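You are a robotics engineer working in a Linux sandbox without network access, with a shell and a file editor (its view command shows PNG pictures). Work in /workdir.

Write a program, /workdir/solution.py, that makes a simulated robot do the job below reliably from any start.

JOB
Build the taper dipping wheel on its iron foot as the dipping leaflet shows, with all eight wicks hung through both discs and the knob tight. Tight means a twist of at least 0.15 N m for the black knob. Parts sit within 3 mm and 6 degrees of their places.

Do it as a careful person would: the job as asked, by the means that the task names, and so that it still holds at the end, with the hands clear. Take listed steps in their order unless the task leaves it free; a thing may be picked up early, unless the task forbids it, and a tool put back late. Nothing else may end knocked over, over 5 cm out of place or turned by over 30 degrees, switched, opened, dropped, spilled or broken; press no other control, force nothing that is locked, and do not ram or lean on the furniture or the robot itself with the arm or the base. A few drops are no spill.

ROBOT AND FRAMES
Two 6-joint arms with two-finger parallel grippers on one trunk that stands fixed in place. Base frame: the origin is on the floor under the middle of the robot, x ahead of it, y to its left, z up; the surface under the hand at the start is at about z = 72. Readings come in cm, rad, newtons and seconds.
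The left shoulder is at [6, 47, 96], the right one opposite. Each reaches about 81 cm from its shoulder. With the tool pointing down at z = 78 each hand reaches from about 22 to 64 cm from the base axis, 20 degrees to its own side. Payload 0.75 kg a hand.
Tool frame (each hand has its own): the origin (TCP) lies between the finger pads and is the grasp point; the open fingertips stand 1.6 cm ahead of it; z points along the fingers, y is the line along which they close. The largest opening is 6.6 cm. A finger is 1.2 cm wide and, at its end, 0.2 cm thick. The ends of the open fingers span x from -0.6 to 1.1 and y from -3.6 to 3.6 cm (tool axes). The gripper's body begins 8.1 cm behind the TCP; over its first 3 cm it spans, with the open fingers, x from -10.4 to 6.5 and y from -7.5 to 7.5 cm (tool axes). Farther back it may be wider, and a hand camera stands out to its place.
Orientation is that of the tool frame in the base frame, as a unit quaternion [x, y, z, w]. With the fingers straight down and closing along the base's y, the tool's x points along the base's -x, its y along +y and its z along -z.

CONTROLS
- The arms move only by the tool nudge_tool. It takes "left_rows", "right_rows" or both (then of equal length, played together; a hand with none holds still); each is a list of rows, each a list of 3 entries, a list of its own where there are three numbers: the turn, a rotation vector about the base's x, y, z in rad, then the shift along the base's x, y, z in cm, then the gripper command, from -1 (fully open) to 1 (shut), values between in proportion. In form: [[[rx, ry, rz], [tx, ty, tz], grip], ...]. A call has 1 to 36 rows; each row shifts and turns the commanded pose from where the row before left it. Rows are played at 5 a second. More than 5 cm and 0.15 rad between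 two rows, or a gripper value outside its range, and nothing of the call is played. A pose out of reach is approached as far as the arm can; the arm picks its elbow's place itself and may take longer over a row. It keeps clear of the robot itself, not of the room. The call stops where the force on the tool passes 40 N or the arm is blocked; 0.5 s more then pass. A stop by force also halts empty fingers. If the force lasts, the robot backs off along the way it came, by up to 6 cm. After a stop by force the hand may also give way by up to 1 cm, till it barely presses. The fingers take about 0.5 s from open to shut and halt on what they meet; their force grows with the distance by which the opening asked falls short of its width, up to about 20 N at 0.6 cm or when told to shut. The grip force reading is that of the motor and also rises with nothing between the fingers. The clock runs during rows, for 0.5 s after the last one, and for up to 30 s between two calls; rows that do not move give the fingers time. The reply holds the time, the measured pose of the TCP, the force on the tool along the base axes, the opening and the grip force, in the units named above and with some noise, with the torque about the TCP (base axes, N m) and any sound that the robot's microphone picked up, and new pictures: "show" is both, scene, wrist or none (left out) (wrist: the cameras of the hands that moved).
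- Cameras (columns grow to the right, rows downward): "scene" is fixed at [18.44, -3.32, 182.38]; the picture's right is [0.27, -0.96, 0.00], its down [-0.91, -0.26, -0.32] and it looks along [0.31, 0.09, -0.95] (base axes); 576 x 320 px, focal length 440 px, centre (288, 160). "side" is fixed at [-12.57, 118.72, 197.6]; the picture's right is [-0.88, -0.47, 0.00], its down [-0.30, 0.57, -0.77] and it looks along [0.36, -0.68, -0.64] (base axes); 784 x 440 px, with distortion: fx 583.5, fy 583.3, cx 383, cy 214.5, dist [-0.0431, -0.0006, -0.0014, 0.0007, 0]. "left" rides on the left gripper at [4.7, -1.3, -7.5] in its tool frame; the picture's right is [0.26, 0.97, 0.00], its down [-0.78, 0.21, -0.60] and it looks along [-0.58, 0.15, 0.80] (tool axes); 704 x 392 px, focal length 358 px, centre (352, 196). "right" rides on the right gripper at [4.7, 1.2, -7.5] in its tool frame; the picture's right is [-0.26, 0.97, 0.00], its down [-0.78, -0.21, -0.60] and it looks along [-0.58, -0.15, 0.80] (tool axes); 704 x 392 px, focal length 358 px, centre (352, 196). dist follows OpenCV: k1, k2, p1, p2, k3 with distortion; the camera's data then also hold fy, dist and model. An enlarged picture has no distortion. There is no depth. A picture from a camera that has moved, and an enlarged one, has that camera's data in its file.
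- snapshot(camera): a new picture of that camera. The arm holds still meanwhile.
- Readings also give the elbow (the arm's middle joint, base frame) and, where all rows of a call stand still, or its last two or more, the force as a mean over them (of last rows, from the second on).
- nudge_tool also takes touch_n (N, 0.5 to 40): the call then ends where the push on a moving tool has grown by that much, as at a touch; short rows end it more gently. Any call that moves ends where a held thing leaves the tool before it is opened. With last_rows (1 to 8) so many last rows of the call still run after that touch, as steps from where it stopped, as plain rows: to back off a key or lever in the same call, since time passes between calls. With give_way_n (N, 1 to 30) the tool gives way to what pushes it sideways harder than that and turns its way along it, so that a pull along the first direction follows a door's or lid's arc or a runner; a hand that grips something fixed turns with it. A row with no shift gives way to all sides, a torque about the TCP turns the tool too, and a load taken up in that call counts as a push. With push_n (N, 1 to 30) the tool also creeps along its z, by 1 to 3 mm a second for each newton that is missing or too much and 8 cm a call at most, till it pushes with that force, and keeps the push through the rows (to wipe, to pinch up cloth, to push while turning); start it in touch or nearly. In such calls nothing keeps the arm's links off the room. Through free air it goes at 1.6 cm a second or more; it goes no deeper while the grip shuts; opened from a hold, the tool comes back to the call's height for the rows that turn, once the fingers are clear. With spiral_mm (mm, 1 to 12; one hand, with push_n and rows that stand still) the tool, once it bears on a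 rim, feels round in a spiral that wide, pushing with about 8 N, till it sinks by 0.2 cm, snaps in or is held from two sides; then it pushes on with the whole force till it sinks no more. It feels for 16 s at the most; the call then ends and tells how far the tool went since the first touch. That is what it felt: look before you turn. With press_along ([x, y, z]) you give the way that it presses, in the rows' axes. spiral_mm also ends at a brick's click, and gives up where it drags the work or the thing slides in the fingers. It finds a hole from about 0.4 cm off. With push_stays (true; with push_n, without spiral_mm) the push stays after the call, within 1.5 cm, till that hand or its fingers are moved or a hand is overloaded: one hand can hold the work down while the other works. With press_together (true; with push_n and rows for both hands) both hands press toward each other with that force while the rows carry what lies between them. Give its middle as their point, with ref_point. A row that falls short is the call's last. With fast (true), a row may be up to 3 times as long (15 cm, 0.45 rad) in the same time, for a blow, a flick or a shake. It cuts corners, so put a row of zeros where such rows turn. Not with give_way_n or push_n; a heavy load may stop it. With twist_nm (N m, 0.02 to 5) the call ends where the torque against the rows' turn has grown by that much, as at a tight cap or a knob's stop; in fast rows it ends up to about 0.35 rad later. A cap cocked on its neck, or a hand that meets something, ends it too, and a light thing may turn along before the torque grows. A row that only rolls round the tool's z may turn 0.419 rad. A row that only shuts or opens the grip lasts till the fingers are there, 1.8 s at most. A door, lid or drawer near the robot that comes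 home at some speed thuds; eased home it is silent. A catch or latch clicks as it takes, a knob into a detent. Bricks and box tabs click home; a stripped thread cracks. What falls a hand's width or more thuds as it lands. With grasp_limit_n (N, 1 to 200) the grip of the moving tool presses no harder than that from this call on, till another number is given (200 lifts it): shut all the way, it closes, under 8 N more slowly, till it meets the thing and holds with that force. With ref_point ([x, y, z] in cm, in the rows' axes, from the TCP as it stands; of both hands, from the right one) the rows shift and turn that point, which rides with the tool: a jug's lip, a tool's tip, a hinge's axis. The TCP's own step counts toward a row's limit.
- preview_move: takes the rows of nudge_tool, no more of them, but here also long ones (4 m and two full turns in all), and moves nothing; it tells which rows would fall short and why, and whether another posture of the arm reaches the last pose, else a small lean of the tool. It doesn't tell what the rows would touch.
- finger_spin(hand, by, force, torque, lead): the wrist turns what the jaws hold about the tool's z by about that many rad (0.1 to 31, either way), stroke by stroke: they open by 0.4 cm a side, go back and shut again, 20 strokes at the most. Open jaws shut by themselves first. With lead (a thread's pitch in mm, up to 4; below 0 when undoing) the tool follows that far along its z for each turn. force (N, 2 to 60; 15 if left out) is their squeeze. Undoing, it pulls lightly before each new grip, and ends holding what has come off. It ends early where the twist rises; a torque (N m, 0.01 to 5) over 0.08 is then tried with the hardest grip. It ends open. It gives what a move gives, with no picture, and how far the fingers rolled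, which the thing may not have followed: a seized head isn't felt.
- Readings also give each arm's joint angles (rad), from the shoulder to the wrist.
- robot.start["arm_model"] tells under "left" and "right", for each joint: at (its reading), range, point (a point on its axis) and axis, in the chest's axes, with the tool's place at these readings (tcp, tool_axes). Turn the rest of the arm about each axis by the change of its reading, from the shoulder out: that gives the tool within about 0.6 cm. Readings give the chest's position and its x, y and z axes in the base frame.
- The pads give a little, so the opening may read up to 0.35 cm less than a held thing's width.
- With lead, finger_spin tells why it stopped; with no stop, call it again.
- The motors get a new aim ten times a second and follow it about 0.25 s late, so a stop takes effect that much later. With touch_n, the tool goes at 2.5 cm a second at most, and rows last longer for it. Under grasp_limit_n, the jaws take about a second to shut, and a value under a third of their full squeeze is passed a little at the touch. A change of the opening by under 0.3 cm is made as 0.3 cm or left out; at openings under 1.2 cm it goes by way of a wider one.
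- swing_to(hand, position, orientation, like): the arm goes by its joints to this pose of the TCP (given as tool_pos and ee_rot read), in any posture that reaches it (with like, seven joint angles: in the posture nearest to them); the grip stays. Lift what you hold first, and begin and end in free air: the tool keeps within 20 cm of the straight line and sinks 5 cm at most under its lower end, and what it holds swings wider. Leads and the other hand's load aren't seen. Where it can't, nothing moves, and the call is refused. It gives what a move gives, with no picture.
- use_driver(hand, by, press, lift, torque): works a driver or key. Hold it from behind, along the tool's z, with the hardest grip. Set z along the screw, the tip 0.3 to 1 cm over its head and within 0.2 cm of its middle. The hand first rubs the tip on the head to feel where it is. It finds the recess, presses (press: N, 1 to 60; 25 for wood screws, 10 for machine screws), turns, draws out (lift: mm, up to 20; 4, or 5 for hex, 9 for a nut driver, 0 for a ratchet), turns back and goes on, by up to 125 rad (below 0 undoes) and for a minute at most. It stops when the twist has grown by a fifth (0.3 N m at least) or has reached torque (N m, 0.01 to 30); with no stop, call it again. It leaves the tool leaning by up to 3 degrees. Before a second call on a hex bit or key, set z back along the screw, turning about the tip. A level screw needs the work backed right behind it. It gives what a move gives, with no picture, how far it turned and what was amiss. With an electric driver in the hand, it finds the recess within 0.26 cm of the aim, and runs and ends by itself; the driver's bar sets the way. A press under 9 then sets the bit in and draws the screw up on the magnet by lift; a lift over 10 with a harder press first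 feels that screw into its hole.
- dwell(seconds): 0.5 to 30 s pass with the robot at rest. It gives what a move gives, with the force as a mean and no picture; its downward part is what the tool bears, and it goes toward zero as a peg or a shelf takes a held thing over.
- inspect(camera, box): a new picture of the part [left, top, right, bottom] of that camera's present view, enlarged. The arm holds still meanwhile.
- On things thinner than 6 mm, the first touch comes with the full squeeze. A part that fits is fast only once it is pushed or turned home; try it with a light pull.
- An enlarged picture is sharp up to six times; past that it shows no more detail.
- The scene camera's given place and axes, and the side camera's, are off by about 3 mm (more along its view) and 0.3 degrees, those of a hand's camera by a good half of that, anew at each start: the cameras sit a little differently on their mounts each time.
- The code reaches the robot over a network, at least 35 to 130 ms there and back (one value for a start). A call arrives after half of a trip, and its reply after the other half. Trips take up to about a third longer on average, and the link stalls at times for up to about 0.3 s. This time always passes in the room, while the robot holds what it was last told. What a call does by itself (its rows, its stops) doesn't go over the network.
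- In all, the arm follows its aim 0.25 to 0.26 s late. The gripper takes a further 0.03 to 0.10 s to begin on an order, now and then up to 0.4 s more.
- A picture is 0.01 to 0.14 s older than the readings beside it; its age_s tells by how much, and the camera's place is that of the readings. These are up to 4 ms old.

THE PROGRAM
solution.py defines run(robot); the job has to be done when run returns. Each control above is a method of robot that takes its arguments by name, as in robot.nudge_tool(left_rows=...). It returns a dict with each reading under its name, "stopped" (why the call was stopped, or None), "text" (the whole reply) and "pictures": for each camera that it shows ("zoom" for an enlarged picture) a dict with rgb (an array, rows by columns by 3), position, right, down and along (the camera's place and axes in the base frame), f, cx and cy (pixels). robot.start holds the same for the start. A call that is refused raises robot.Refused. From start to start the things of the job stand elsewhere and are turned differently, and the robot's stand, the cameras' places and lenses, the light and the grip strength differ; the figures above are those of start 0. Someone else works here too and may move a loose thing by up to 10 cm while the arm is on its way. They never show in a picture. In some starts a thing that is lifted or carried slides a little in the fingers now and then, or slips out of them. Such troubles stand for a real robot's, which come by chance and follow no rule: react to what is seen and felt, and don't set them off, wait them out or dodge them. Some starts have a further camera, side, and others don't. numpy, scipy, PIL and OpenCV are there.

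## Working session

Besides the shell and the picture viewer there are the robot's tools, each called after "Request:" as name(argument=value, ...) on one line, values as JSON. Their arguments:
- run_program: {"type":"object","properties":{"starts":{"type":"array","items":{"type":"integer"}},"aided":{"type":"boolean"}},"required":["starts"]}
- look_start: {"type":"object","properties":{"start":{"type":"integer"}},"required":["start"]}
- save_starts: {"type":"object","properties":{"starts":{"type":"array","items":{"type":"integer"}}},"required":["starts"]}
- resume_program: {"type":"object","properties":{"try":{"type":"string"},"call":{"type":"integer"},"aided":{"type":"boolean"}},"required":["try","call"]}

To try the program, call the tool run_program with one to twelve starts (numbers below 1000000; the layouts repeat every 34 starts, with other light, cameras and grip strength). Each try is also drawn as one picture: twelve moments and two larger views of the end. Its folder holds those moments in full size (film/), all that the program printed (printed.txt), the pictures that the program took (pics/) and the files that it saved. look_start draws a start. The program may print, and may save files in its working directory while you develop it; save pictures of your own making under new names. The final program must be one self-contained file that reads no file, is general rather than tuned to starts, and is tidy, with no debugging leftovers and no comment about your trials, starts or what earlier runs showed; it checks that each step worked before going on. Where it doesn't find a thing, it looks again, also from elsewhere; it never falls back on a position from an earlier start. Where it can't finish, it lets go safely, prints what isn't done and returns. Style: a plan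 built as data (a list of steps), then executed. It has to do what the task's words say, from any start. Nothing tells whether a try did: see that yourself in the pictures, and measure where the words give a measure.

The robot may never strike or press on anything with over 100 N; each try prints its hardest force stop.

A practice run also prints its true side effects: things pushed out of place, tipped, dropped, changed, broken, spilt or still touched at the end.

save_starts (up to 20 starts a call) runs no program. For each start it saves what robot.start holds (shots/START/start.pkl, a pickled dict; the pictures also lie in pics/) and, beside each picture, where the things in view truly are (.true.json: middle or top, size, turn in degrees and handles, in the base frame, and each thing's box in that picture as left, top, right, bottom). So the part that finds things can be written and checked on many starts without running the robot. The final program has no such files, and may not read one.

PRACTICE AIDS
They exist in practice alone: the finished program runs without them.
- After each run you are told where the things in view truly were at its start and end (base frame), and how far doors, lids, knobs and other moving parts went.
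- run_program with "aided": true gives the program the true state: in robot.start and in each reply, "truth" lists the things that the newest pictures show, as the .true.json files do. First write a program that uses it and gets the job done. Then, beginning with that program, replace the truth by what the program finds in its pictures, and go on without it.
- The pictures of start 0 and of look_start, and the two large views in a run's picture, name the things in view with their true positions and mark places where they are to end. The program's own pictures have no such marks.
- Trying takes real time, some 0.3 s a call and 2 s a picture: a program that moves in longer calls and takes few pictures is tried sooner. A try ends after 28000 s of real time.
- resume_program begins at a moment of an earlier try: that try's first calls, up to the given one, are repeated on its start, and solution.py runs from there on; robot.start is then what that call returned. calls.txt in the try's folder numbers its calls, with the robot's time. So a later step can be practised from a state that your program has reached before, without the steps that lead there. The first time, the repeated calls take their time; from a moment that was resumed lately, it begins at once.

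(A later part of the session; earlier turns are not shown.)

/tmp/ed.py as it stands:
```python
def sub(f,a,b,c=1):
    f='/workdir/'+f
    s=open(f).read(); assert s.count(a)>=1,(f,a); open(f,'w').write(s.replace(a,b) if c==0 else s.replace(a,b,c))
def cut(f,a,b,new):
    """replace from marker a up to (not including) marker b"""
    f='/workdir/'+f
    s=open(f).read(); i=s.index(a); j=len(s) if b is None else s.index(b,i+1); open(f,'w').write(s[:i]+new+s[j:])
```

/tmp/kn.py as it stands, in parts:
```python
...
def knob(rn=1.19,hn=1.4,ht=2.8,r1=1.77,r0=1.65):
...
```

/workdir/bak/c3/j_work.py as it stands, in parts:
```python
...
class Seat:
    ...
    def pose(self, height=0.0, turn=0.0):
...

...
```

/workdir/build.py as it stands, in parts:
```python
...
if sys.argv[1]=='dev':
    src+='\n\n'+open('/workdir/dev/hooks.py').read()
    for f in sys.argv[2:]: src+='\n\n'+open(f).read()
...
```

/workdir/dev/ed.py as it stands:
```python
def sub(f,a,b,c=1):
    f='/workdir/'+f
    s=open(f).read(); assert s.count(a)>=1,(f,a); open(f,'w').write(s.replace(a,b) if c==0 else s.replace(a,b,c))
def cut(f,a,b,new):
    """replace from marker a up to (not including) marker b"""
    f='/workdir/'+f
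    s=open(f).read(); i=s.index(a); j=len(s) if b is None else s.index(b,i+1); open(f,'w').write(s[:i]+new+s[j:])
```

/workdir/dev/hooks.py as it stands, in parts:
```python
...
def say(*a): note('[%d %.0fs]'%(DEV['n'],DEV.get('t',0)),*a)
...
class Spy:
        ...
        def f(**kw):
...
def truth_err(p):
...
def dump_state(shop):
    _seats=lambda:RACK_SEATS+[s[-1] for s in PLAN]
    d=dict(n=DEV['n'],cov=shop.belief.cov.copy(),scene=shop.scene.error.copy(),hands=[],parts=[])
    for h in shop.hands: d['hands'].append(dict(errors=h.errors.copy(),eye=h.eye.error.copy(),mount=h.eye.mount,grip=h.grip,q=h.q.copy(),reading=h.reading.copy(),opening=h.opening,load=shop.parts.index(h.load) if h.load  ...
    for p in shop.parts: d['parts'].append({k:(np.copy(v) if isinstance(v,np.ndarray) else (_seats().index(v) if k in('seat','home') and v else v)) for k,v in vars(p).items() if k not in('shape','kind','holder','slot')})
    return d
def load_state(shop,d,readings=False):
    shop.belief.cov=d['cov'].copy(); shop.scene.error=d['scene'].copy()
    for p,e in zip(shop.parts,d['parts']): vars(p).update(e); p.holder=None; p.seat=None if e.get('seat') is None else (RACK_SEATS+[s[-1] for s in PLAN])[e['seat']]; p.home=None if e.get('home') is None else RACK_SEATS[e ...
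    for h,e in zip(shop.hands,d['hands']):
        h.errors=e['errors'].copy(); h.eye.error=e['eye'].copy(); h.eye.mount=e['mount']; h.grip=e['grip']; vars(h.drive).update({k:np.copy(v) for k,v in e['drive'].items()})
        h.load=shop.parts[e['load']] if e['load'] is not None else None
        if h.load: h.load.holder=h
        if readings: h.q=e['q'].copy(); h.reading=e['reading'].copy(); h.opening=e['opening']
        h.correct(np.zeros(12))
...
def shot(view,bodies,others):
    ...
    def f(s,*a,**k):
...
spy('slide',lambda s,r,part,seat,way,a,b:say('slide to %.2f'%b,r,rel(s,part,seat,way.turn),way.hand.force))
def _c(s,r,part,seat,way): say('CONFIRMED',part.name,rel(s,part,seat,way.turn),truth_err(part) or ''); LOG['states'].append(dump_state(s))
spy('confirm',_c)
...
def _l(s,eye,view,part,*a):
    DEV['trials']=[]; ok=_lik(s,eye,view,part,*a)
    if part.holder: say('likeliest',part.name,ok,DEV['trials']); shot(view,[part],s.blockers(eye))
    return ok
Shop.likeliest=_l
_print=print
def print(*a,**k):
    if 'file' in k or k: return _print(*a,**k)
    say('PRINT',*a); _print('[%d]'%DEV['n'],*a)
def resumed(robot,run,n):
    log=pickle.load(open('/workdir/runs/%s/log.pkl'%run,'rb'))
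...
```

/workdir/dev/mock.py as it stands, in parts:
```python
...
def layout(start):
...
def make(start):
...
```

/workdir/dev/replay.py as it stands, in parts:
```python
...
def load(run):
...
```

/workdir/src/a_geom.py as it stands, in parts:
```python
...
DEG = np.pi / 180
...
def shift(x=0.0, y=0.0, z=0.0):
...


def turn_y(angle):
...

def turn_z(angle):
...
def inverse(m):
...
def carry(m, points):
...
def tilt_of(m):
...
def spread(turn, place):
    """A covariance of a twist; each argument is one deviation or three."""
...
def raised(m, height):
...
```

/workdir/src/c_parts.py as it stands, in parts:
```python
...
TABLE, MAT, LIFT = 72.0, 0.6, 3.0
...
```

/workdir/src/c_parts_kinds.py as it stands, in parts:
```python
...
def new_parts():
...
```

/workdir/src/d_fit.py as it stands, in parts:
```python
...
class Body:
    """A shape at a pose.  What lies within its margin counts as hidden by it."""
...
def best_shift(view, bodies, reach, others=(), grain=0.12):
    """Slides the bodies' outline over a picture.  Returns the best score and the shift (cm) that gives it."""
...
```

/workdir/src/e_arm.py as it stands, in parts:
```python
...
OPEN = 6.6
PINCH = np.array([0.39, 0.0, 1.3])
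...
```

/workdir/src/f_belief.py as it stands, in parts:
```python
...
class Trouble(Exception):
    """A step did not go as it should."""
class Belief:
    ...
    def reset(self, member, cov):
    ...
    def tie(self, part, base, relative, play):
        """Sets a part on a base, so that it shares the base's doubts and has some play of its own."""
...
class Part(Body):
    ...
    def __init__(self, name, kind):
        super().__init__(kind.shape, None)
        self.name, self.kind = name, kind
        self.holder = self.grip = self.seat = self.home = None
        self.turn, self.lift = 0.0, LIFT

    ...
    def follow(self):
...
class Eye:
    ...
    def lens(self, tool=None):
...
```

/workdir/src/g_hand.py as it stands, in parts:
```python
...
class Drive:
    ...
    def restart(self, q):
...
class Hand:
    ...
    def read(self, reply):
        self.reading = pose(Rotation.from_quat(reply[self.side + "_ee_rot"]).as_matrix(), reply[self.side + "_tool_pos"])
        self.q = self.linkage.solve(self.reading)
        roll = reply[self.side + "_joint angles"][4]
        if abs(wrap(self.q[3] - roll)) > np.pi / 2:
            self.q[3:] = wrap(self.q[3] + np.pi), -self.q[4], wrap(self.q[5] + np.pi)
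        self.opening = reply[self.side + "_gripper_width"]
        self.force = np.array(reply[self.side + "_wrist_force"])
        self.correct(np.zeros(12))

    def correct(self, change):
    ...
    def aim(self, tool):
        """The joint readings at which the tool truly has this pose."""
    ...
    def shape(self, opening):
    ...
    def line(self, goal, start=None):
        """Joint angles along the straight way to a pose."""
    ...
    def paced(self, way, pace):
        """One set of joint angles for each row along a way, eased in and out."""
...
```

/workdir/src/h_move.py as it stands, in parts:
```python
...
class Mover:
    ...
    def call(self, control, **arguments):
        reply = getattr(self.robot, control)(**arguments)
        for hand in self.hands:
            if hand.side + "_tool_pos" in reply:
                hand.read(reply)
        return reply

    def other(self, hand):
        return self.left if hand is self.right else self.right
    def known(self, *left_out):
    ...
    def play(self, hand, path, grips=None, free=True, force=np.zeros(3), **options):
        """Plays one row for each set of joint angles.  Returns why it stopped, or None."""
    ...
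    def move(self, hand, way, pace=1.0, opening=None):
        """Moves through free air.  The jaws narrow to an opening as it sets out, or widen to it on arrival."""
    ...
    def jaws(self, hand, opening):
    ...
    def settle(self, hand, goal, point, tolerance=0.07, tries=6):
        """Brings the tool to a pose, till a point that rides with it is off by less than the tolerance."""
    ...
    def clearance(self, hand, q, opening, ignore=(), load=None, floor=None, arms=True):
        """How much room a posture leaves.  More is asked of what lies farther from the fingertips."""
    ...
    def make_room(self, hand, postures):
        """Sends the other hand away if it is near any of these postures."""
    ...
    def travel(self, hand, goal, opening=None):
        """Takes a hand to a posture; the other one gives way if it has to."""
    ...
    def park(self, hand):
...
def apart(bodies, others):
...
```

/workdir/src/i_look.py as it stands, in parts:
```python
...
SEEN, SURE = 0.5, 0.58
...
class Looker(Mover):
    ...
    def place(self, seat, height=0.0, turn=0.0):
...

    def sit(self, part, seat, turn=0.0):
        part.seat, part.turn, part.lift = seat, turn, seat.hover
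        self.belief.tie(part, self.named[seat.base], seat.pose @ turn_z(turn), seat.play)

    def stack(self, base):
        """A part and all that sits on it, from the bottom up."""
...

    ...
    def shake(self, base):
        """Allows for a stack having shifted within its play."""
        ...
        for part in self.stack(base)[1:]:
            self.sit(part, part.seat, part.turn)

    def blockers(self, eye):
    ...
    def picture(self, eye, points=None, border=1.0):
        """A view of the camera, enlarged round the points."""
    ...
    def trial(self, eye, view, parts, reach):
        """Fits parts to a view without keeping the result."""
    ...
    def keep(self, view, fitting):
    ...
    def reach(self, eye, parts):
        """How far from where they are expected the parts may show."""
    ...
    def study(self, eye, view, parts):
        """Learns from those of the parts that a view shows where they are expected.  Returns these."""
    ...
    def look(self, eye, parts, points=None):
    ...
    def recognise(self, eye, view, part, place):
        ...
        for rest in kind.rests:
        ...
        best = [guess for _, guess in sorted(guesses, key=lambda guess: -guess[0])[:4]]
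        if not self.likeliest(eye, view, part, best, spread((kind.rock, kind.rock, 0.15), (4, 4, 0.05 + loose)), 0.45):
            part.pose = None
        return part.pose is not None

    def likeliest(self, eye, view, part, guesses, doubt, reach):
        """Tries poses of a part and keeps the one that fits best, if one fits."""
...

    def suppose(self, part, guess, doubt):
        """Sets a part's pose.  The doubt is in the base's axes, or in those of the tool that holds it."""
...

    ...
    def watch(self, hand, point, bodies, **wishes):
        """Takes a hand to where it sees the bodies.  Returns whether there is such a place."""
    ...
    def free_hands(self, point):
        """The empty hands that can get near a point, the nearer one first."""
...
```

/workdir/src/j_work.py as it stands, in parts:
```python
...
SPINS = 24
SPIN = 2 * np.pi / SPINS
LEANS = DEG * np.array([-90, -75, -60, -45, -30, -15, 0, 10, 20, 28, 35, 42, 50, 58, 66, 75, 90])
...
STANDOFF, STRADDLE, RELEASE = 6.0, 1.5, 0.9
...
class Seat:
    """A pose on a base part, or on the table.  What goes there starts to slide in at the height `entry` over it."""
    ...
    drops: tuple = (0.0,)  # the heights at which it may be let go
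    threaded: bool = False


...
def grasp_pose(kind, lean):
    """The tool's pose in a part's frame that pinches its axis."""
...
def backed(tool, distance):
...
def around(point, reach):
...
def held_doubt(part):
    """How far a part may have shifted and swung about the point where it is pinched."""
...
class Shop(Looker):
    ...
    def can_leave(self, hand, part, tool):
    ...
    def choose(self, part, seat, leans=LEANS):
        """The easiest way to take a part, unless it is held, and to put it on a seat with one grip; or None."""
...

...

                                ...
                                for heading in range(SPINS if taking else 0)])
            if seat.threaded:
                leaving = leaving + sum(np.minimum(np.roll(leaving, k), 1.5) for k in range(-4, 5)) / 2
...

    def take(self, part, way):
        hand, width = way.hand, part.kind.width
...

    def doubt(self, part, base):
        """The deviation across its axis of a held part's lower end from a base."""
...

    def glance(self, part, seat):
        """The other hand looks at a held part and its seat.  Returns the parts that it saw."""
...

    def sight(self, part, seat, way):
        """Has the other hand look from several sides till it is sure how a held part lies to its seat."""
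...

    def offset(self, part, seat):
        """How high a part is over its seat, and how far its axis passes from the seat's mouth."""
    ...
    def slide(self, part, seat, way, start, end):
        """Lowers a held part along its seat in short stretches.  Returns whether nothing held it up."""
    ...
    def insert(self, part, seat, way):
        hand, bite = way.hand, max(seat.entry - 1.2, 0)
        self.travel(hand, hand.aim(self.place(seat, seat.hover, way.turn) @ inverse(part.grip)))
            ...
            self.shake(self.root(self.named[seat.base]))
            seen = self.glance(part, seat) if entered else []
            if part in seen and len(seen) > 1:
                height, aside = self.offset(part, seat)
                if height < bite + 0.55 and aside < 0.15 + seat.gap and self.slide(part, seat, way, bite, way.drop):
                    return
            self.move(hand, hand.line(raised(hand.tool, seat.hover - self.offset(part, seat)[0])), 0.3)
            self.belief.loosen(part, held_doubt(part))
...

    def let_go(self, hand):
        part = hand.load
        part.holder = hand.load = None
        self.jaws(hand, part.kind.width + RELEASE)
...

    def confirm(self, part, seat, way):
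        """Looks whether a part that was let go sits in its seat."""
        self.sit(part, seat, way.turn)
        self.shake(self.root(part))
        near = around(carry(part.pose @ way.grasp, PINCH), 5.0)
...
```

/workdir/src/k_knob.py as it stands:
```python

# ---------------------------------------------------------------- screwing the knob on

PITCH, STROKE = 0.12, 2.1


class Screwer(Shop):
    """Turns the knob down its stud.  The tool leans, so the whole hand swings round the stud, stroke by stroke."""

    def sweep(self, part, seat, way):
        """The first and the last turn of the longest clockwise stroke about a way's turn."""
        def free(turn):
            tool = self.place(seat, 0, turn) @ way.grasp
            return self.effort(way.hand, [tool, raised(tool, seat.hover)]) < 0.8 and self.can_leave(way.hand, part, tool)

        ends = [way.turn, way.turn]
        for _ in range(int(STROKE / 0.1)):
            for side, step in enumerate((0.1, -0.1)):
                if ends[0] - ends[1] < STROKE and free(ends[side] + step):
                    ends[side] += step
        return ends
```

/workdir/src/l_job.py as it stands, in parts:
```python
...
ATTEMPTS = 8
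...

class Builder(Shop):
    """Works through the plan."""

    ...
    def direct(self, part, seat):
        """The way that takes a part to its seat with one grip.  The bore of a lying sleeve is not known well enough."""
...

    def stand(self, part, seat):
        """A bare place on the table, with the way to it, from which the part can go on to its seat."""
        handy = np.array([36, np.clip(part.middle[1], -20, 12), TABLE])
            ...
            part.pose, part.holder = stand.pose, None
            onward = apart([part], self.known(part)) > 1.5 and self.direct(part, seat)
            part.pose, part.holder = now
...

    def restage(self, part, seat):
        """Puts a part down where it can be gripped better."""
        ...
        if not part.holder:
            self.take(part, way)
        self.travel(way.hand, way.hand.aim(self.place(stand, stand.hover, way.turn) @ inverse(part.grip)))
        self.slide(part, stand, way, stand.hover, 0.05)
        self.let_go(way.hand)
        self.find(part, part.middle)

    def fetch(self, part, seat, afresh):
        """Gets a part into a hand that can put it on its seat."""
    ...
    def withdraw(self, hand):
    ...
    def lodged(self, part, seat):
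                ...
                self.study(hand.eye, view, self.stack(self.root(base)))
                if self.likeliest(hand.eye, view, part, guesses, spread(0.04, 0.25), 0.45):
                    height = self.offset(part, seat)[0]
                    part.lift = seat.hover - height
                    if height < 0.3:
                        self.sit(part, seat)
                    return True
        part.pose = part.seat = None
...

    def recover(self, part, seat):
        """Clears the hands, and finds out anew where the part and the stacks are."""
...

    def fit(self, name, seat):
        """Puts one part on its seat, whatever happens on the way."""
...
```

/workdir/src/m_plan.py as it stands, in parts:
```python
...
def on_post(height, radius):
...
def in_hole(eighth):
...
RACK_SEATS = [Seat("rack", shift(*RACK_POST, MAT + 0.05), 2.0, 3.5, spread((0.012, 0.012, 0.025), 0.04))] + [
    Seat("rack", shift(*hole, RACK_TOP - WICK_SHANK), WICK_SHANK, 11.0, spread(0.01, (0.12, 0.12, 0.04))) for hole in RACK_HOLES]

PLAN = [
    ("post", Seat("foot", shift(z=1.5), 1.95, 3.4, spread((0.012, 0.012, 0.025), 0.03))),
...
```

```bash
cd /workdir && mkdir -p bak/s2 && cp src/*.py bak/s2/
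python3 - <<'E'
exec(open('/workdir/dev/ed.py').read())
# --- hand: roll torque
sub('src/g_hand.py','''        self.force = np.array(reply[self.side + "_wrist_force"])
''','''        self.force = np.array(reply[self.side + "_wrist_force"])
        self.roll_torque = -self.reading[:3, 2] @ reply[self.side + "_moment"]
''')
sub('src/f_belief.py',"self.turn, self.lift = 0.0, LIFT","self.turn, self.proud, self.lift = 0.0, 0.0, LIFT")
sub('src/h_move.py','''        reply = getattr(self.robot, control)(**arguments)
''','''        try:
            reply = getattr(self.robot, control)(**arguments)
        except self.robot.Refused as refusal:
            for hand in self.hands:
                hand.drive.restart(hand.q)
            raise Trouble(f"a call was refused: {refusal}") from refusal
''')
# --- looker
cut('src/i_look.py','    def sit(self','    def stack(','''    def sit(self, part, seat, turn=0.0, proud=0.0):
        part.seat, part.turn, part.proud, part.lift = seat, turn, proud, seat.hover
        self.belief.tie(part, self.named[seat.base], raised(seat.pose, proud) @ turn_z(turn), seat.play)

''')
sub('src/i_look.py',"self.sit(part, part.seat, part.turn)","self.sit(part, part.seat, part.turn, part.proud)")
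cut('src/i_look.py','    def likeliest(self','    def suppose(','''    def likeliest(self, eye, view, part, guesses, doubt, least=SURE):
        """Tries poses of a part and keeps the one that fits best.  If none fits, all stays as it was."""
        before, trials = (part.pose, part.grip, part.seat, self.belief.cov.copy()), []
        for guess in guesses:
            self.suppose(part, guess, doubt)
            trials.append((self.trial(eye, view, [part], 0.45), guess))
        fitting, guess = max(trials, key=lambda trial: trial[0].shares[0] * trial[0].good)
        if fitting.good and fitting.shares[0] > least:
            self.suppose(part, guess, doubt)
            self.keep(view, fitting)
            return True
        part.pose, part.grip, part.seat, self.belief.cov = before
        return False

''')
sub('src/i_look.py','''        if not self.likeliest(eye, view, part, best, spread((kind.rock, kind.rock, 0.15), (4, 4, 0.05 + loose)), 0.45):
            part.pose = None
        return part.pose is not None
''','''        return self.likeliest(eye, view, part, best, spread((kind.rock, kind.rock, 0.15), (4, 4, 0.05 + loose)))
''')
# --- shop
sub('src/j_work.py',"    threaded: bool = False\n","    thread: float = 0.0  # the height from which it is screwed down\n")
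sub('src/j_work.py',"if seat.threaded:","if seat.thread:")
cut('src/j_work.py','    def take(self','    def doubt(','''    def straddle(self, part, way):
        """Looks at a part from close by and sets the open fingers round it."""
        hand, root = way.hand, self.root(part)
        self.travel(hand, hand.aim(backed(part.pose @ way.grasp, STANDOFF)), OPEN)
        self.shake(root)
        seen = self.look(hand.eye, self.stack(root), around(carry(part.pose @ way.grasp, PINCH), 3.0))
        if part not in seen and not (part.home and part.seat is part.home and root in seen):
            raise Trouble(f"the {part.name} is not where it was")
        goal = part.pose @ way.grasp
        self.move(hand, hand.line(backed(goal, 1.5)), 0.5, part.kind.width + STRADDLE)
        self.move(hand, hand.line(goal), 0.3)
        self.settle(hand, goal, carry(goal, PINCH), 0.1)

    def pinch(self, hand, part):
        self.jaws(hand, 0)
        if abs(hand.opening - part.kind.width + 0.15) > 0.4:
            raise Trouble(f"the fingers missed the {part.name}")

    def take(self, part, way):
        hand = way.hand
        self.make_room(hand, [hand.aim(raised(part.pose @ way.grasp, height)) for height in (0, part.lift)])
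        self.straddle(part, way)
        self.pinch(hand, part)
        grip = inverse(hand.tool) @ part.pose
        part.grip = shift(y=-carry(grip, carry(way.grasp, PINCH))[1]) @ grip
        part.holder, part.seat, hand.load = hand, None, part
        part.follow()
        self.belief.reset(part, held_doubt(part))
        self.move(hand, hand.line(raised(hand.tool, part.lift)), 0.35)

''')
cut('src/j_work.py','    def glance(self','    def sight(','''    def track(self, eye, view, part):
        """Takes up a new pose of a held part if it fits a view clearly better: it may have slid or swung."""
        others, pinch = self.blockers(eye), part.holder.tool @ shift(*PINCH)
        others.remove(part)
        share = self.trial(eye, view, [part], self.reach(eye, [part])).shares[0]
        if share < 0.85:
            swings = [pinch @ turn_y(angle * DEG) @ inverse(pinch) @ part.pose for angle in range(-48, 49, 3)]
            found = [(best_shift(view, [Body(part.shape, swing)], 2.8, others), swing) for swing in swings]
            guesses = [shift(*offset) @ swing for (_, offset), swing in sorted(found, key=lambda f: -f[0][0])[:3]]
            self.likeliest(eye, view, part, guesses, spread(0.08, 0.7), max(SURE, share + 0.1))

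    def glance(self, part, seat):
        """The other hand looks at a held part and its seat.  Returns the parts that it saw."""
        eye, base = self.other(part.holder).eye, self.named[seat.base]
        points = np.vstack([carry(part.pose, part.shape.corners), around(self.place(seat, seat.entry)[:3, 3], 4.0)])
        view = self.picture(eye, points, 1.5)
        self.track(eye, view, part)
        return self.study(eye, view, [part] + self.stack(self.root(base)))

''')
sub('src/j_work.py',"hand, bite = way.hand, max(seat.entry - 1.2, 0)","hand, bite = way.hand, max(seat.entry - 1.2, way.drop)")
sub('src/j_work.py','''            seen = self.glance(part, seat) if entered else []
            if part in seen and len(seen) > 1:
                height, aside = self.offset(part, seat)
                if height < bite + 0.55 and aside < 0.15 + seat.gap and self.slide(part, seat, way, bite, way.drop):
                    return
''','''            if entered and part in self.glance(part, seat):
                height, aside = self.offset(part, seat)
                entered = height < (bite + seat.entry) / 2 and aside < 0.15 + seat.gap
                if entered and (bite == way.drop or self.slide(part, seat, way, bite, way.drop)):
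                    return
''')
sub('src/j_work.py','''    def let_go(self, hand):
        part = hand.load
        part.holder''','''    def let_go(self, hand, part):
        part.holder''')
sub('src/j_work.py','''    def confirm(self, part, seat, way):
        """Looks whether a part that was let go sits in its seat."""
        self.sit(part, seat, way.turn)
''','''    def confirm(self, part, seat, way, proud=0.0):
        """Looks whether a part that was let go sits in its seat."""
        self.sit(part, seat, way.turn, proud)
''')
open('/workdir/src/k_knob.py','w').write('''

# ---------------------------------------------------------------- screwing the knob on

NOTCH, NOTCHES = 15 * DEG, 8
LEAST_TWIST, AIMED_TWIST = 0.15, 0.28
MOST_TURNS = 9


def swung(tool, axis, angle):
    return axis @ turn_z(angle) @ inverse(axis) @ tool


def is_tight(torques, tool):
    """Whether the last torques at the wrist, less its friction, show a tight knob."""
    twists = np.r_[np.zeros(5), np.array(torques) - min(np.median(torques), 0.12)] / -tool[2, 2]
    return (twists[-2] > LEAST_TWIST and twists[-1] > AIMED_TWIST) or twists[-5:].min() > 1.3 * LEAST_TWIST


class Screwer(Shop):
    """Turns the knob down its stud.  The tool leans, so the whole hand swings round the stud, stroke by stroke."""

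    def sweep(self, part, seat, way):
        """Sets a way's turn to the start of the longest clockwise stroke about it.  Returns that stroke's notches."""
        def tool(notch):
            return self.place(seat, 0, way.turn + notch * NOTCH) @ way.grasp

        def effort(notch):
            return self.effort(way.hand, [tool(notch), raised(tool(notch), seat.hover), backed(tool(notch), STANDOFF)])

        notches = [0]
        while len(notches) <= NOTCHES:
            notch = min((n for n in (min(notches) - 1, max(notches) + 1) if effort(n) < effort(0) + 0.8
                         and self.can_leave(way.hand, part, tool(n))), key=effort, default=None)
            if notch is None:
                break
            notches.append(notch)
        self.make_room(way.hand, [way.hand.aim(tool(notch)) for notch in notches])
        way.turn += max(notches) * NOTCH
        return len(notches) - 1

    def wind(self, hand, seat, notches, torques):
        """Swings the shut hand clockwise round the stud, a notch at a time.  Returns whether the knob is tight."""
        axis, start = self.place(seat), raised(hand.tool, -0.2)
        for notch in range(notches):
            stopped = self.play(hand, [hand.aim(swung(start, axis, -(notch + k / 3) * NOTCH)) for k in (1, 2, 3)], free=False)
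            if stopped:
                raise Trouble(f"the {hand.side} hand was stopped: {stopped}")
            torques.append(hand.roll_torque)
            if is_tight(torques, hand.tool):
                return True
        return False

    def tighten(self, part, seat):
        """Screws down a knob that is on its stud, and looks whether it has come down all the way."""
        way = self.choose(part, seat, LEANS[(LEANS >= 0) & (LEANS < 60 * DEG)])
        notches = way and self.sweep(part, seat, way)
        if not notches:
            raise Trouble(f"no grip turns the {part.name}")
        hand, torques = way.hand, []
        way.grasp, way.turn = turn_z(way.turn - part.turn) @ way.grasp, part.turn
        self.straddle(part, way)
        axis, start = self.place(seat), self.place(seat, part.proud / 2, part.turn) @ way.grasp
        while len(torques) * NOTCH < MOST_TURNS * 2 * np.pi:
            self.settle(hand, start, carry(start, PINCH), 0.2, 2)
            self.pinch(hand, part)
            if self.wind(hand, seat, notches, torques):
                self.let_go(hand, part)
                self.confirm(part, seat, way)
                if self.offset(part, seat)[0] < 0.25:
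                    return
                break
            self.jaws(hand, part.kind.width + STRADDLE)
            self.move(hand, [hand.aim(swung(start, axis, angle)) for angle in np.linspace(-notches * NOTCH, 0, 20)], 0.9)
        raise Trouble(f"the {part.name} is not down tight")
''')
# --- job
sub('src/l_job.py',"class Builder(Shop):","class Builder(Screwer):")
sub('src/l_job.py',"onward = apart([part], self.known(part)) > 1.5 and self.direct(part, seat)","onward = apart([part], self.known(part)) > 1.5 and (seat is None or self.direct(part, seat))")
sub('src/l_job.py','''    def stand(self, part, seat):
        """A bare place on the table, with the way to it, from which the part can go on to its seat."""''','''    def stand(self, part, seat=None):
        """A bare place on the table, with the way to it, from which the part can go on to a seat."""''')
sub('src/l_job.py','''    def restage(self''','''    def set_down(self, part, stand, way):
        self.travel(way.hand, way.hand.aim(self.place(stand, stand.hover, way.turn) @ inverse(part.grip)))
        self.slide(part, stand, way, stand.hover, 0.05)
        self.let_go(way.hand, part)

    def restage(self''')
sub('src/l_job.py','''            self.take(part, way)
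        self.travel(way.hand, way.hand.aim(self.place(stand, stand.hover, way.turn) @ inverse(part.grip)))
        self.slide(part, stand, way, stand.hover, 0.05)
        self.let_go(way.hand)
''','''            self.take(part, way)
        self.set_down(part, stand, way)
''')
sub('src/l_job.py','''guesses, spread(0.04, 0.25), 0.45):''','''guesses, spread(0.04, 0.25)):''')
sub('src/l_job.py','''                    if height < 0.3:
                        self.sit(part, seat)
''','''                    if height < seat.thread + 0.3:
                        self.sit(part, seat, 0.0, np.clip(height, 0, seat.thread))
''')
cut('src/l_job.py','    def fit(self',None,'''    def mount(self, part, seat, afresh):
        way = self.fetch(part, seat, afresh)
        notches = self.sweep(part, seat, way) if seat.thread else 0
        self.insert(part, seat, way)
        self.wind(way.hand, seat, notches, [])
        self.let_go(way.hand, part)
        self.confirm(part, seat, way, seat.thread)

    def fit(self, name, seat):
        """Puts one part on its seat.  After a mishap it finds out how things stand, and goes on from there."""
        part = next(p for p in self.parts if p.name == name and self.root(p).name != "foot")
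        for attempt in range(ATTEMPTS):
            try:
                if attempt:
                    self.recover(part, seat)
                if part.seat is not seat:
                    self.mount(part, seat, afresh=part.holder and attempt % 2 == 0)
                if seat.thread:
                    self.tighten(part, seat)
                return
            except Trouble as trouble:
                print(f"{name}: {trouble}")
        raise Trouble(f"the {name} could not be fitted")

    def review(self):
        """Looks at the wheel from several sides, till each of its parts has shown in its place."""
        wheel, azimuths = self.stack(self.named["foot"]), []
        unseen = list(wheel)
        for hand in self.free_hands(wheel[0].middle) * 3:
            if unseen and self.watch(hand, wheel[1].middle, unseen, distance=30, elevations=(22, 30, 40), avoid=azimuths):
                azimuths.append(np.arctan2(*hand.eye.lens().pose[1::-1, 2]))
                self.shake(wheel[0])
                seen = self.look(hand.eye, wheel)
                unseen = [part for part in unseen if part not in seen]
        if unseen:
            raise Trouble("not seen in place: " + ", ".join(part.name for part in unseen))

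    def retire(self):
        """Puts down what a hand still holds, and takes both hands away."""
        for hand in sorted(self.hands, key=lambda hand: hand.load is None):
            try:
                self.withdraw(hand)
                if hand.load:
                    stand, way = self.stand(hand.load)
                    if way:
                        self.set_down(hand.load, stand, way)
                if hand.load:
                    sunk = raised(hand.tool, TABLE - carry(hand.load.pose, hand.load.shape.skin)[:, 2].min())
                    self.play(hand, hand.paced(hand.line(sunk), 0.3), free=False, touch_n=6)
                    self.let_go(hand, hand.load)
                self.park(hand)
            except Trouble as trouble:
                print(f"{hand.side} hand: {trouble}")
''')
cut('src/m_plan.py','PLAN = [',None,'''POST_SEAT = Seat("foot", shift(z=1.5), 1.95, 4.8, spread((0.012, 0.012, 0.025), 0.03))
KNOB_SEAT = Seat("post", shift(z=13.5), 1.0, 2.6, spread((0.01, 0.01, 0.1), (0.04, 0.04, 0.15)), drops=(0.55,), thread=0.55)

# Each step has its words, its action and that action's arguments.
PLAN = [
    ("find the parts", Builder.survey),
    ("stand the post in the foot", Builder.fit, "post", POST_SEAT),
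    ("slide the red disc onto the post", Builder.fit, "red disc", on_post(3.0, 5.6)),
    ("slide the sleeve onto the post", Builder.fit, "sleeve", on_post(5.0, 1.4)),
    ("slide the blue disc onto the post", Builder.fit, "blue disc", on_post(9.6, 5.6)),
    *[(f"hang wick {count} through both discs", Builder.fit, "wick", in_hole(eighth))
      for count, eighth in enumerate((0, 4, 2, 6, 1, 5, 3, 7), 1)],
    ("slide the white keeper onto the post", Builder.fit, "white keeper", on_post(11.8, 4.6)),
    ("screw the knob on tight", Builder.fit, "knob", KNOB_SEAT),
    ("check the whole wheel", Builder.review),
]


def run(robot):
    builder, to_do = Builder(robot, new_parts()), list(PLAN)
    try:
        while to_do:
            words, action, *arguments = to_do[0]
            action(builder, *arguments)
            print("done:", words)
            to_do.pop(0)
    except (Trouble, np.linalg.LinAlgError) as trouble:
        print("stopped:", trouble)
    builder.retire()
    for words, *_ in to_do:
        print("not done:", words)
''')
sub('dev/hooks.py',"_seats=lambda:RACK_SEATS+[s[-1] for s in PLAN]","_seats=lambda:RACK_SEATS+[s[-1] for s in PLAN if len(s)>2]")
sub('dev/hooks.py',"(RACK_SEATS+[s[-1] for s in PLAN])[e['seat']]","(RACK_SEATS+[s[-1] for s in PLAN if len(s)>2])[e['seat']]")
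sub('dev/hooks.py',"def _c(s,r,part,seat,way):","def _c(s,r,part,seat,way,*a):")
sub('dev/hooks.py',"    if part.holder: say('likeliest',part.name,ok,DEV['trials']); shot(view,[part],s.blockers(eye))","    if part.holder and ok: say('likeliest',part.name,ok,'least %.2f'%a[-1],DEV['trials'],truth_err(part) or ''); shot(view,[part],s.blockers(eye))")
sub('dev/hooks.py',"    say('PRINT',*a); _print('[%d]'%DEV['n'],*a)","    say('PRINT',*a)\n    if a[0]!='done:': _print('[%d]'%DEV['n'],*a)")
sub('dev/hooks.py',"_print=print",'''_wind=Screwer.wind
def _w(s,hand,seat,notches,torques):
    k=len(torques); r=_wind(s,hand,seat,notches,torques)
    if notches: say('wind',hand.side,'TIGHT' if r else '','lean %.0f'%(180-tilt_of(hand.tool)/DEG),np.array(torques[k:]),'w',hand.opening,[(t[0]['centre'],t[0]['yaw']) for t in (TRUTH.get('knob'),TRUTH.get('foot')) if t])
    return r
Screwer.wind=_w
_print=print''')
E
cat dev/mock.py; python3 build.py dev
```

```text
"""kinematic mock: planning only.  python3 dev/mock.py START [variant]"""
exec(open('/workdir/dev/replay.py').read())
import time,traceback,json
def layout(start):
    T={}
    for f in sorted(glob.glob('/workdir/shots/%d/pics/*.true.json'%start)):
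        d=json.load(open(f)); d=d['things'] if isinstance(d,dict) and 'things' in d else d
        for t in d:
            if t['name'] in TN or 'leaflet' in t['name']: T[TN.get(t['name'],'leaflet')]=t
    return T
class MockRobot:
    def __init__(s,start):
        s.start=pickle.load(open('/workdir/shots/%d/start.pkl'%start,'rb')); s.r={k:v for k,v in s.start.items() if k.startswith(('left','right'))}; s.n=0; s.rows=0
class Mock(Builder):
    def play(s,hand,path,grips=None,free=True,**k):
        grips=[hand.grip]*len(path) if grips is None else grips; hand.grip=grips[-1]; s.robot.n+=1; s.robot.rows+=len(path)
        for q in path:
            if not within_range(q,0.06): s.out.append('RANGE%s'%q.round(2)); break
        if len(path)>1 and np.abs(np.diff(path,axis=0)).max()>.35: s.out.append('JUMP')
        gap=min(apart(hand.bodies(q)[:2],s.other(hand).bodies()) for q in path[::2])
        if gap<1.5: s.out.append('ARMS%.1f'%gap)
        hand.q=np.array(path[-1]); hand.opening=(1-hand.grip)*OPEN/2 if hand.grip<.99 else s.target.kind.width-.12; hand.reading=hand.linkage.tool(hand.q); hand.correct(np.zeros(12))
    def picture(s,eye,*a,**k): s.robot.n+=1; return eye.lens()
    def study(s,eye,view,parts):
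        others=s.blockers(eye); return [p for p in parts if view.edges(p,others)[:,7].sum()*4>15]
    def doubt(s,*a): return 0
    def likeliest(s,*a): return False
    def bare_spots(s,r):
        f=s.named['foot'].pose[:3,3]; return np.array([[x,y,72.] for x in np.arange(20+r,80,2.) for y in np.arange(f[1]-10+r,f[1]+19-r,2.) if np.hypot(x-f[0],y-f[1])>8+r])
    def find(s,part,last=None): s.out.append('staged')
    def recover(s,*a): raise RuntimeError('recover')
    def take(s,part,way):
        s.target=part; s.out.append('%s%.0f'%(way.hand.side[0],180-tilt_of(way.grasp)/DEG)+('d%.1f'%way.drop if way.drop>.2 else '')); Builder.take(s,part,way)
    def park(s,hand): s.parks+=1; Builder.park(s,hand)
_det=detour
def detour(*a):
    t=time.time(); w=_det(*a); SHOP.out.append('RRT%s%.0fs'%('' if w is not None else '-fail',time.time()-t)); return w
def make(start):
    global SHOP
    SHOP=s=Mock(MockRobot(start),new_parts()); s.out=[]; s.parks=0; T=layout(start); P=s.named
    f=T.get('foot'); r=T.get('rack')
    if f is None: f=dict(centre=[r['centre'][0],r['centre'][1]-31,0])
    if r is None: r=dict(centre=[f['centre'][0],f['centre'][1]+31,0],yaw=-90)
    P['foot'].pose=shift(*f['centre'][:2],72); P['rack'].pose=shift(*r['centre'][:2],72)@turn_z((r['yaw']+90)*DEG)
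    l=T.get('leaflet'); P['leaflet'].pose=shift(*l['centre'][:2],72)@turn_z((l['yaw']+90)*DEG)@shift(-7.4) if l else shift(f['centre'][0]+22,f['centre'][1]+2,72)
    for n,h,d in (('red disc',1,(-7,-19)),('blue disc',1.1,(-5,-35)),('white keeper',.85,(14,-26)),('sleeve',2.3,(6,-38)),('knob',1.5,(-14,27))):
        t=T.get(n) or dict(centre=[f['centre'][0]+d[0],f['centre'][1]+d[1],72.6+h],yaw=0)
        P[n].pose=shift(*t['centre'])@turn_z(t['yaw']*DEG)@turn_y(np.pi/2 if (t.get('tilt') or 0)>45 else 0)@shift(z=-h)
    for part,seat in zip([p for p in s.parts if p.name in('post','wick')],RACK_SEATS): part.home=seat; s.sit(part,seat)
    return s
def go(start,edit=None):
    s=make(start); t=time.time()
    if edit: edit(s)
    try:
        for h in s.hands: s.park(h)
        for name,seat in PLAN: s.out.append('|'+name[:2]); s.fit(name,seat)
    except Exception as e: s.out.append('FAIL '+(traceback.format_exc()[-600:] if str(e)!='recover' else ''))
    return '%2d %s calls %d parks %d rows %d cpu %.0f'%(start,' '.join(s.out),s.robot.n,s.parks,s.robot.rows,time.time()-t)
def print(*a): SHOP.out.append('<%s>'%a[0])
if __name__=='__main__':
    import multiprocessing as mp
    for line in mp.Pool(os.cpu_count()).imap(go,[int(a) for a in sys.argv[1:]] or range(20)): sys.stdout.write(line+'\n'); sys.stdout.flush()
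2154 lines
```

```bash
cd /workdir && python3 - <<'E'
exec(open('/workdir/dev/ed.py').read())
sub('dev/mock.py',"        for name,seat in PLAN: s.out.append('|'+name[:2]); s.fit(name,seat)","        for _,action,*a in PLAN[1:]: s.out.append('|'+(a[0][:2] if a else 'rev')); action(s,*a)")
sub('dev/mock.py',"    def likeliest(s,*a): return False","""    def likeliest(s,*a): return False
    def track(s,*a): pass
    def wind(s,hand,seat,n,tq):
        if n: s.out.append('wind%s%.0f/%d'%(hand.side[0],180-tilt_of(hand.tool)/DEG,n))
        hand.roll_torque=0; Builder.wind(s,hand,seat,n,tq); return len(tq)>n""")
sub('dev/mock.py',"s.target=part; s.out.append(","s.out.append(")
sub('dev/mock.py',"    def park(s,hand)","    def pinch(s,hand,part): s.target=part; Builder.pinch(s,hand,part)\n    def park(s,hand)")
E
(OMP_NUM_THREADS=1 timeout 560 python3 dev/mock.py 7 4 12 15 1 2 3 5 6 8 9 10 > /tmp/mock.txt 2>&1; cat /tmp/mock.txt)
```

```text
 7 |po l58 |re r42 |sl r42 |bl r42 |wi l35 |wi l66 |wi l35 |wi l66d1.6 |wi l35 |wi l50d0.8 |wi l42 |wi l42 |wh r50 |kn l50d0.6 windl50/5 windl50/5 windl50/5 |rev FAIL Traceback (most recent call last):
  File "/workdir/dev/mock.py", line 61, in go
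    for _,action,*a in PLAN[1:]: s.out.append('|'+(a[0][:2] if a else 'rev')); action(s,*a)
                                                                               ~~~~~~^^^^^^
  File "/workdir/src/l_job.py", line 170, in review
    raise Trouble("not seen in place: " + ", ".join(part.name for part in unseen))
Trouble: not seen in place: post
 calls 329 parks 10 rows 2252 cpu 56
 4 |po l28 |re r28 |sl r28 |bl r28 |wi l42 |wi l20 |wi l20 |wi l42 |wi l28 |wi l28 |wi l20 |wi l35 RRT1s |wh r28 |kn l35d0.6 windl35/7 windl35/7 windl35/7 |rev FAIL Traceback (most recent call last):
  File "/workdir/dev/mock.py", line 61, in go
    for _,action,*a in PLAN[1:]: s.out.append('|'+(a[0][:2] if a else 'rev')); action(s,*a)
                                                                               ~~~~~~^^^^^^
  File "/workdir/src/l_job.py", line 170, in review
    raise Trouble("not seen in place: " + ", ".join(part.name for part in unseen))
Trouble: not seen in place: post
 calls 337 parks 12 rows 2361 cpu 71
12 |po l20 |re r28 |sl r20 |bl r20 |wi l35 |wi l20 |wi l28 |wi l20 |wi l28 RRT1s |wi l20 |wi l20 |wi l20 |wh r28 |kn l45d0.6 windl45/8 JUMP windr28/8 windr28/8 |rev FAIL Traceback (most recent call last):
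  File "/workdir/dev/mock.py", line 61, in go
    for _,action,*a in PLAN[1:]: s.out.append('|'+(a[0][:2] if a else 'rev')); action(s,*a)
                                                                               ~~~~~~^^^^^^
  File "/workdir/src/l_job.py", line 170, in review
    raise Trouble("not seen in place: " + ", ".join(part.name for part in unseen))
Trouble: not seen in place: post
 calls 339 parks 11 rows 2390 cpu 78
15 |po l0 |re l28 |sl r20 |bl r20 |wi l10 |wi l10 |wi l10 |wi l10 |wi l20 |wi l20 |wi l20 |wi l20 RRT1s |wh r20 |kn <knob: no grip takes the knob to its seat> FAIL  calls 275 parks 11 rows 1981 cpu 119
 1 |po l28 |re r28 |sl r28 |bl r28 |wi l42 |wi l20 |wi l42 |wi l20 |wi l35 RRT1s |wi l20 |wi l28 |wi l28 |wh r28 |kn l35d0.6 windl35/7 windl35/7 windl35/7 |rev FAIL Traceback (most recent call last):
  File "/workdir/dev/mock.py", line 61, in go
    for _,action,*a in PLAN[1:]: s.out.append('|'+(a[0][:2] if a else 'rev')); action(s,*a)
                                                                               ~~~~~~^^^^^^
  File "/workdir/src/l_job.py", line 170, in review
    raise Trouble("not seen in place: " + ", ".join(part.name for part in unseen))
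Trouble: not seen in place: post
 calls 336 parks 11 rows 2367 cpu 67
 2 |po l28 |re r28 |sl r28 |bl r28 |wi l42 |wi l20 |wi l20 |wi l42 |wi l28 |wi l28 |wi l20 |wi l35 |wh r28 |kn l35d0.6 windl35/7 windl35/7 windl35/7 |rev FAIL Traceback (most recent call last):
  File "/workdir/dev/mock.py", line 61, in go
    for _,action,*a in PLAN[1:]: s.out.append('|'+(a[0][:2] if a else 'rev')); action(s,*a)
                                                                               ~~~~~~^^^^^^
  File "/workdir/src/l_job.py", line 170, in review
    raise Trouble("not seen in place: " + ", ".join(part.name for part in unseen))
Trouble: not seen in place: post
 calls 335 parks 10 rows 2328 cpu 65
 3 |po l42 |re r35 |sl r35 |bl r35 |wi l50 |wi l28 |wi l28 |wi l50 |wi l35 |wi l35 |wi l28 |wi l42 |wh r35 |kn l28d0.6 RRT2s windl28/4 windr42/6 windr42/6 |rev FAIL Traceback (most recent call last):
  File "/workdir/dev/mock.py", line 61, in go
    for _,action,*a in PLAN[1:]: s.out.append('|'+(a[0][:2] if a else 'rev')); action(s,*a)
                                                                               ~~~~~~^^^^^^
  File "/workdir/src/l_job.py", line 170, in review
    raise Trouble("not seen in place: " + ", ".join(part.name for part in unseen))
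Trouble: not seen in place: post
 calls 334 parks 15 rows 2387 cpu 61
 5 |po l10 |re r28 |sl r10 |bl r10 |wi l20 |wi l20 |wi l20 |wi l10 |wi l28 |wi l20 |wi l20 |wi l20 |wh r10 |kn l20d0.6 windl20/8 windr20/8 windr20/8 |rev FAIL Traceback (most recent call last):
  File "/workdir/dev/mock.py", line 61, in go
    for _,action,*a in PLAN[1:]: s.out.append('|'+(a[0][:2] if a else 'rev')); action(s,*a)
                                                                               ~~~~~~^^^^^^
  File "/workdir/src/l_job.py", line 170, in review
    raise Trouble("not seen in place: " + ", ".join(part.name for part in unseen))
Trouble: not seen in place: post
 calls 339 parks 11 rows 2316 cpu 79
 6 |po l10 |re l28 |sl r28 |bl r28 |wi l20 |wi l20 |wi l20 |wi l10 |wi l20 |wi l20 |wi l20 RRT1s |wi l20 |wh r28 |kn l10d0.6 windl10/8 windl10/8 windl10/8 |rev FAIL Traceback (most recent call last):
  File "/workdir/dev/mock.py", line 61, in go
    for _,action,*a in PLAN[1:]: s.out.append('|'+(a[0][:2] if a else 'rev')); action(s,*a)
                                                                               ~~~~~~^^^^^^
  File "/workdir/src/l_job.py", line 170, in review
    raise Trouble("not seen in place: " + ", ".join(part.name for part in unseen))
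Trouble: not seen in place: post
 calls 341 parks 14 rows 2357 cpu 75
 8 |po l28 |re r28 |sl r28 |bl r28 |wi l42 |wi l20 |wi l42 |wi l20 |wi l35 RRT1s |wi l20 |wi l28 |wi l28 |wh r28 |kn l35d0.6 windl35/7 windl35/7 windl35/7 |rev FAIL Traceback (most recent call last):
  File "/workdir/dev/mock.py", line 61, in go
    for _,action,*a in PLAN[1:]: s.out.append('|'+(a[0][:2] if a else 'rev')); action(s,*a)
                                                                               ~~~~~~^^^^^^
  File "/workdir/src/l_job.py", line 170, in review
    raise Trouble("not seen in place: " + ", ".join(part.name for part in unseen))
Trouble: not seen in place: post
 calls 335 parks 10 rows 2367 cpu 71
 9 |po l20 |re r28 |sl r20 |bl r20 |wi l35 |wi l20 |wi l28 |wi l20 |wi l28 RRT1s |wi l20 |wi l20 |wi l20 |wh r20 |kn l28d0.6 windl28/8 windr28/8 windr28/8 |rev FAIL Traceback (most recent call last):
  File "/workdir/dev/mock.py", line 61, in go
    for _,action,*a in PLAN[1:]: s.out.append('|'+(a[0][:2] if a else 'rev')); action(s,*a)
                                                                               ~~~~~~^^^^^^
  File "/workdir/src/l_job.py", line 170, in review
    raise Trouble("not seen in place: " + ", ".join(part.name for part in unseen))
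Trouble: not seen in place: post
 calls 339 parks 11 rows 2382 cpu 83
10 |po l20 |re r35 |sl r35 |bl r35 |wi l20 |wi l28 |wi l28 |wi l20 |wi l20 |wi l20 |wi l28 RRT1s |wi l20 |wh r35 |kn l28d0.6 windl28/8 windl28/8 windl28/8 |rev FAIL Traceback (most recent call last):
  File "/workdir/dev/mock.py", line 61, in go
    for _,action,*a in PLAN[1:]: s.out.append('|'+(a[0][:2] if a else 'rev')); action(s,*a)
                                                                               ~~~~~~^^^^^^
  File "/workdir/src/l_job.py", line 170, in review
    raise Trouble("not seen in place: " + ", ".join(part.name for part in unseen))
Trouble: not seen in place: post
 calls 341 parks 14 rows 2357 cpu 65
```

```bash
cd /workdir && python3 - <<'E'
exec(open('/workdir/dev/ed.py').read())
sub('src/l_job.py','''        """Looks at the wheel from several sides, till each of its parts has shown in its place."""
        wheel, azimuths = self.stack(self.named["foot"]), []
        unseen = list(wheel)
''','''        """Looks at the wheel from several sides, till each part but the hidden post has shown in its place."""
        wheel, azimuths = self.stack(self.named["foot"]), []
        unseen = [part for part in wheel if part.name != "post"]
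''')
E
cat > /tmp/k15.py <<'E'
import sys; sys.argv=['x']
src=open('/workdir/dev/mock.py').read().replace("if __name__=='__main__':","if False:"); exec(src)
import builtins; P=builtins.print
for st in range(20):
    T=layout(st); P(st,{k:(T[k]['centre'][:2],T[k].get('tilt')) for k in('foot','rack','knob','sleeve') if k in T})
E
python3 /tmp/k15.py
```

```text
0 {'foot': ([47.0, 0.0], 0), 'rack': ([47.0, 31.0], 0), 'knob': ([33.7, 27.2], 0), 'sleeve': ([61.6, -39.9], 90)}
1 {'foot': ([47.0, 0.0], 0), 'rack': ([47.0, 31.0], 0), 'knob': ([32.1, 25.5], 0), 'sleeve': ([51.5, -38.7], 0)}
2 {'foot': ([47.0, 0.0], 0), 'rack': ([46.5, 29.8], 0), 'knob': ([30.8, 22.8], 0), 'sleeve': ([39.5, -28.5], 0)}
3 {'foot': ([52.0, 0.0], 0), 'rack': ([50.8, 29.6], 0), 'knob': ([50.9, 42.9], 0), 'sleeve': ([60.6, -37.8], 0)}
4 {'foot': ([47.0, 0.0], 0), 'rack': ([46.7, 30.5], 0), 'knob': ([44.5, 27.7], 0), 'sleeve': ([54.0, -37.5], 0)}
5 {'foot': ([37.0, 0.0], 0), 'rack': ([37.0, 31.0], 0), 'knob': ([28.1, 28.2], 0), 'sleeve': ([40.3, -29.2], 0)}
6 {'foot': ([42.0, 5.0], 0), 'rack': ([41.2, 34.4], 0), 'knob': ([38.0, 31.3], 0), 'sleeve': ([49.9, -32.8], 0)}
7 {'foot': ([57.0, 0.0], 0), 'rack': ([55.6, 29.9], 0), 'knob': ([39.4, 26.4], 0), 'sleeve': ([59.4, -27.4], 0)}
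8 {'foot': ([47.0, 0.0], 0), 'rack': ([47.0, 31.0], 0), 'knob': ([32.4, 34.0], 0), 'sleeve': ([53.9, -33.0], 0)}
9 {'foot': ([42.0, 0.0], 0), 'rack': ([42.0, 31.0], 0), 'knob': ([25.5, 35.9], 0), 'sleeve': ([41.5, -28.7], 0)}
10 {'foot': ([47.0, 5.0], 0), 'rack': ([45.5, 35.9], 0), 'knob': ([41.9, 33.3], 0), 'sleeve': ([50.5, -30.0], 0)}
11 {'foot': ([42.0, 5.0], 0), 'rack': ([41.4, 34.3], 0), 'knob': ([39.7, 30.0], 0), 'sleeve': ([49.0, -32.9], 0)}
12 {'foot': ([42.0, 0.0], 0), 'rack': ([42.0, 31.0], 0), 'knob': ([27.4, 22.1], 90), 'sleeve': ([41.0, -28.4], 0)}
13 {'foot': ([47.0, 0.0], 0), 'rack': ([47.5, 30.6], 0), 'knob': ([31.5, 28.8], 0), 'sleeve': ([52.1, -35.8], 0)}
14 {'foot': ([42.0, 0.0], 0), 'rack': ([42.6, 29.9], 0), 'knob': ([28.8, 32.4], 0), 'sleeve': ([49.5, -37.1], 0)}
15 {'foot': ([37.0, 5.0], 0), 'knob': ([20.5, 39.4], 0), 'sleeve': ([43.0, -28.3], 0)}
16 {'foot': ([52.0, 0.0], 0), 'rack': ([52.0, 30.5], 0), 'knob': ([48.6, 29.2], 0), 'sleeve': ([57.1, -36.5], 0)}
17 {'foot': ([42.0, 5.0], 0), 'rack': ([41.7, 34.0], 0), 'knob': ([39.6, 29.2], 0), 'sleeve': ([50.7, -28.4], 0)}
18 {'foot': ([42.0, 5.0], 0), 'rack': ([41.1, 34.3], 0), 'knob': ([39.1, 44.4], 0), 'sleeve': ([50.8, -31.5], 0)}
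19 {'foot': ([37.0, 0.0], 0), 'knob': ([29.2, 20.8], 0), 'sleeve': ([43.8, -35.3], 0)}
```

View /workdir/shots/15/pics/000_scene.png

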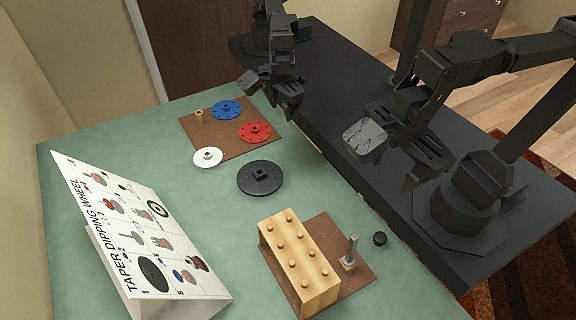

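```bash
cd /workdir && cat > /tmp/k15.py <<'E'
import sys; sys.argv=['x']
src=open('/workdir/dev/mock.py').read().replace("if __name__=='__main__':","if False:"); exec(src)
import builtins; P=builtins.print
def built(st,upto=-2):
    s=make(st)
    for _,action,name,seat in PLAN[1:upto]:
        p=next(p for p in s.parts if p.name==name and s.root(p).name!='foot'); s.sit(p,seat)
    return s
s=built(15); k=s.named['knob']; hand=s.left
P(s.named['rack'].pose[:3,3])
for lean in LEANS[6:]:
    row=''
    for spin in range(SPINS):
        tool=k.pose@turn_z(spin*SPIN)@grasp_pose(k.kind,lean)
        e=s.effort(hand,[tool,backed(tool,STANDOFF),raised(tool,k.lift)])
        c=[s.clearance(hand,hand.aim(backed(tool,b)),o,floor=72.4,arms=False) for b,o in((0,4.9),(2.5,4.9),(6,6.6))]
        row+='   . ' if e==np.inf else '%4.1f '%min(c)
    P('%3.0f'%(lean/DEG),row)
E
python3 /tmp/k15.py
```

```text
[37. 36. 72.]
  0    .    .    .    .    .    .    .    .    .    .    .    .    .    .    .    .    .    .    .    .    .    .    .    . 
 10 -3.1    .    .    .    .    .    .    .    .    .    . -3.2 -3.2 -3.2 -3.1 -3.0    .    .    .    . -1.7 -1.8 -2.4 -2.9 
 20 -3.1 -3.5    .    .    .    .    .    .    .    . -3.5 -3.5 -3.5 -3.5 -3.5    .    .    .    .    .    . -0.4 -1.8 -2.4 
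 28    .    .    .    .    .    .    .    .    .    .    .    . -3.6 -3.6    .    .    .    .    .    .    .    . -1.2 -2.2 
 35    .    .    .    .    .    .    .    .    .    .    .    .    .    .    .    .    .    .    .    .    .    .    .    . 
 42    .    .    .    .    .    .    .    .    .    .    .    .    .    .    .    .    .    .    .    .    .    .    .    . 
 50    .    .    .    .    .    .    .    .    .    .    .    .    .    .    .    .    .    .    .    .    .    .    .    . 
 58    .    .    .    .    .    .    .    .    .    .    .    .    .    .    .    .    .    .    .    .    .    .    .    . 
 66    .    .    . -4.0    .    .    .    .    .    .    .    .    .    .    .    .    .    .    .    .    .    .    .    . 
 75    .    .    . -4.0    .    .    .    .    .    .    .    .    .    .    .    .    .    .    .    .    .    .    .    . 
 90    .    .    .    .    .    .    .    .    .    .    .    .    .    .    .    .    .    .    .    .    .    .    .    . 
```

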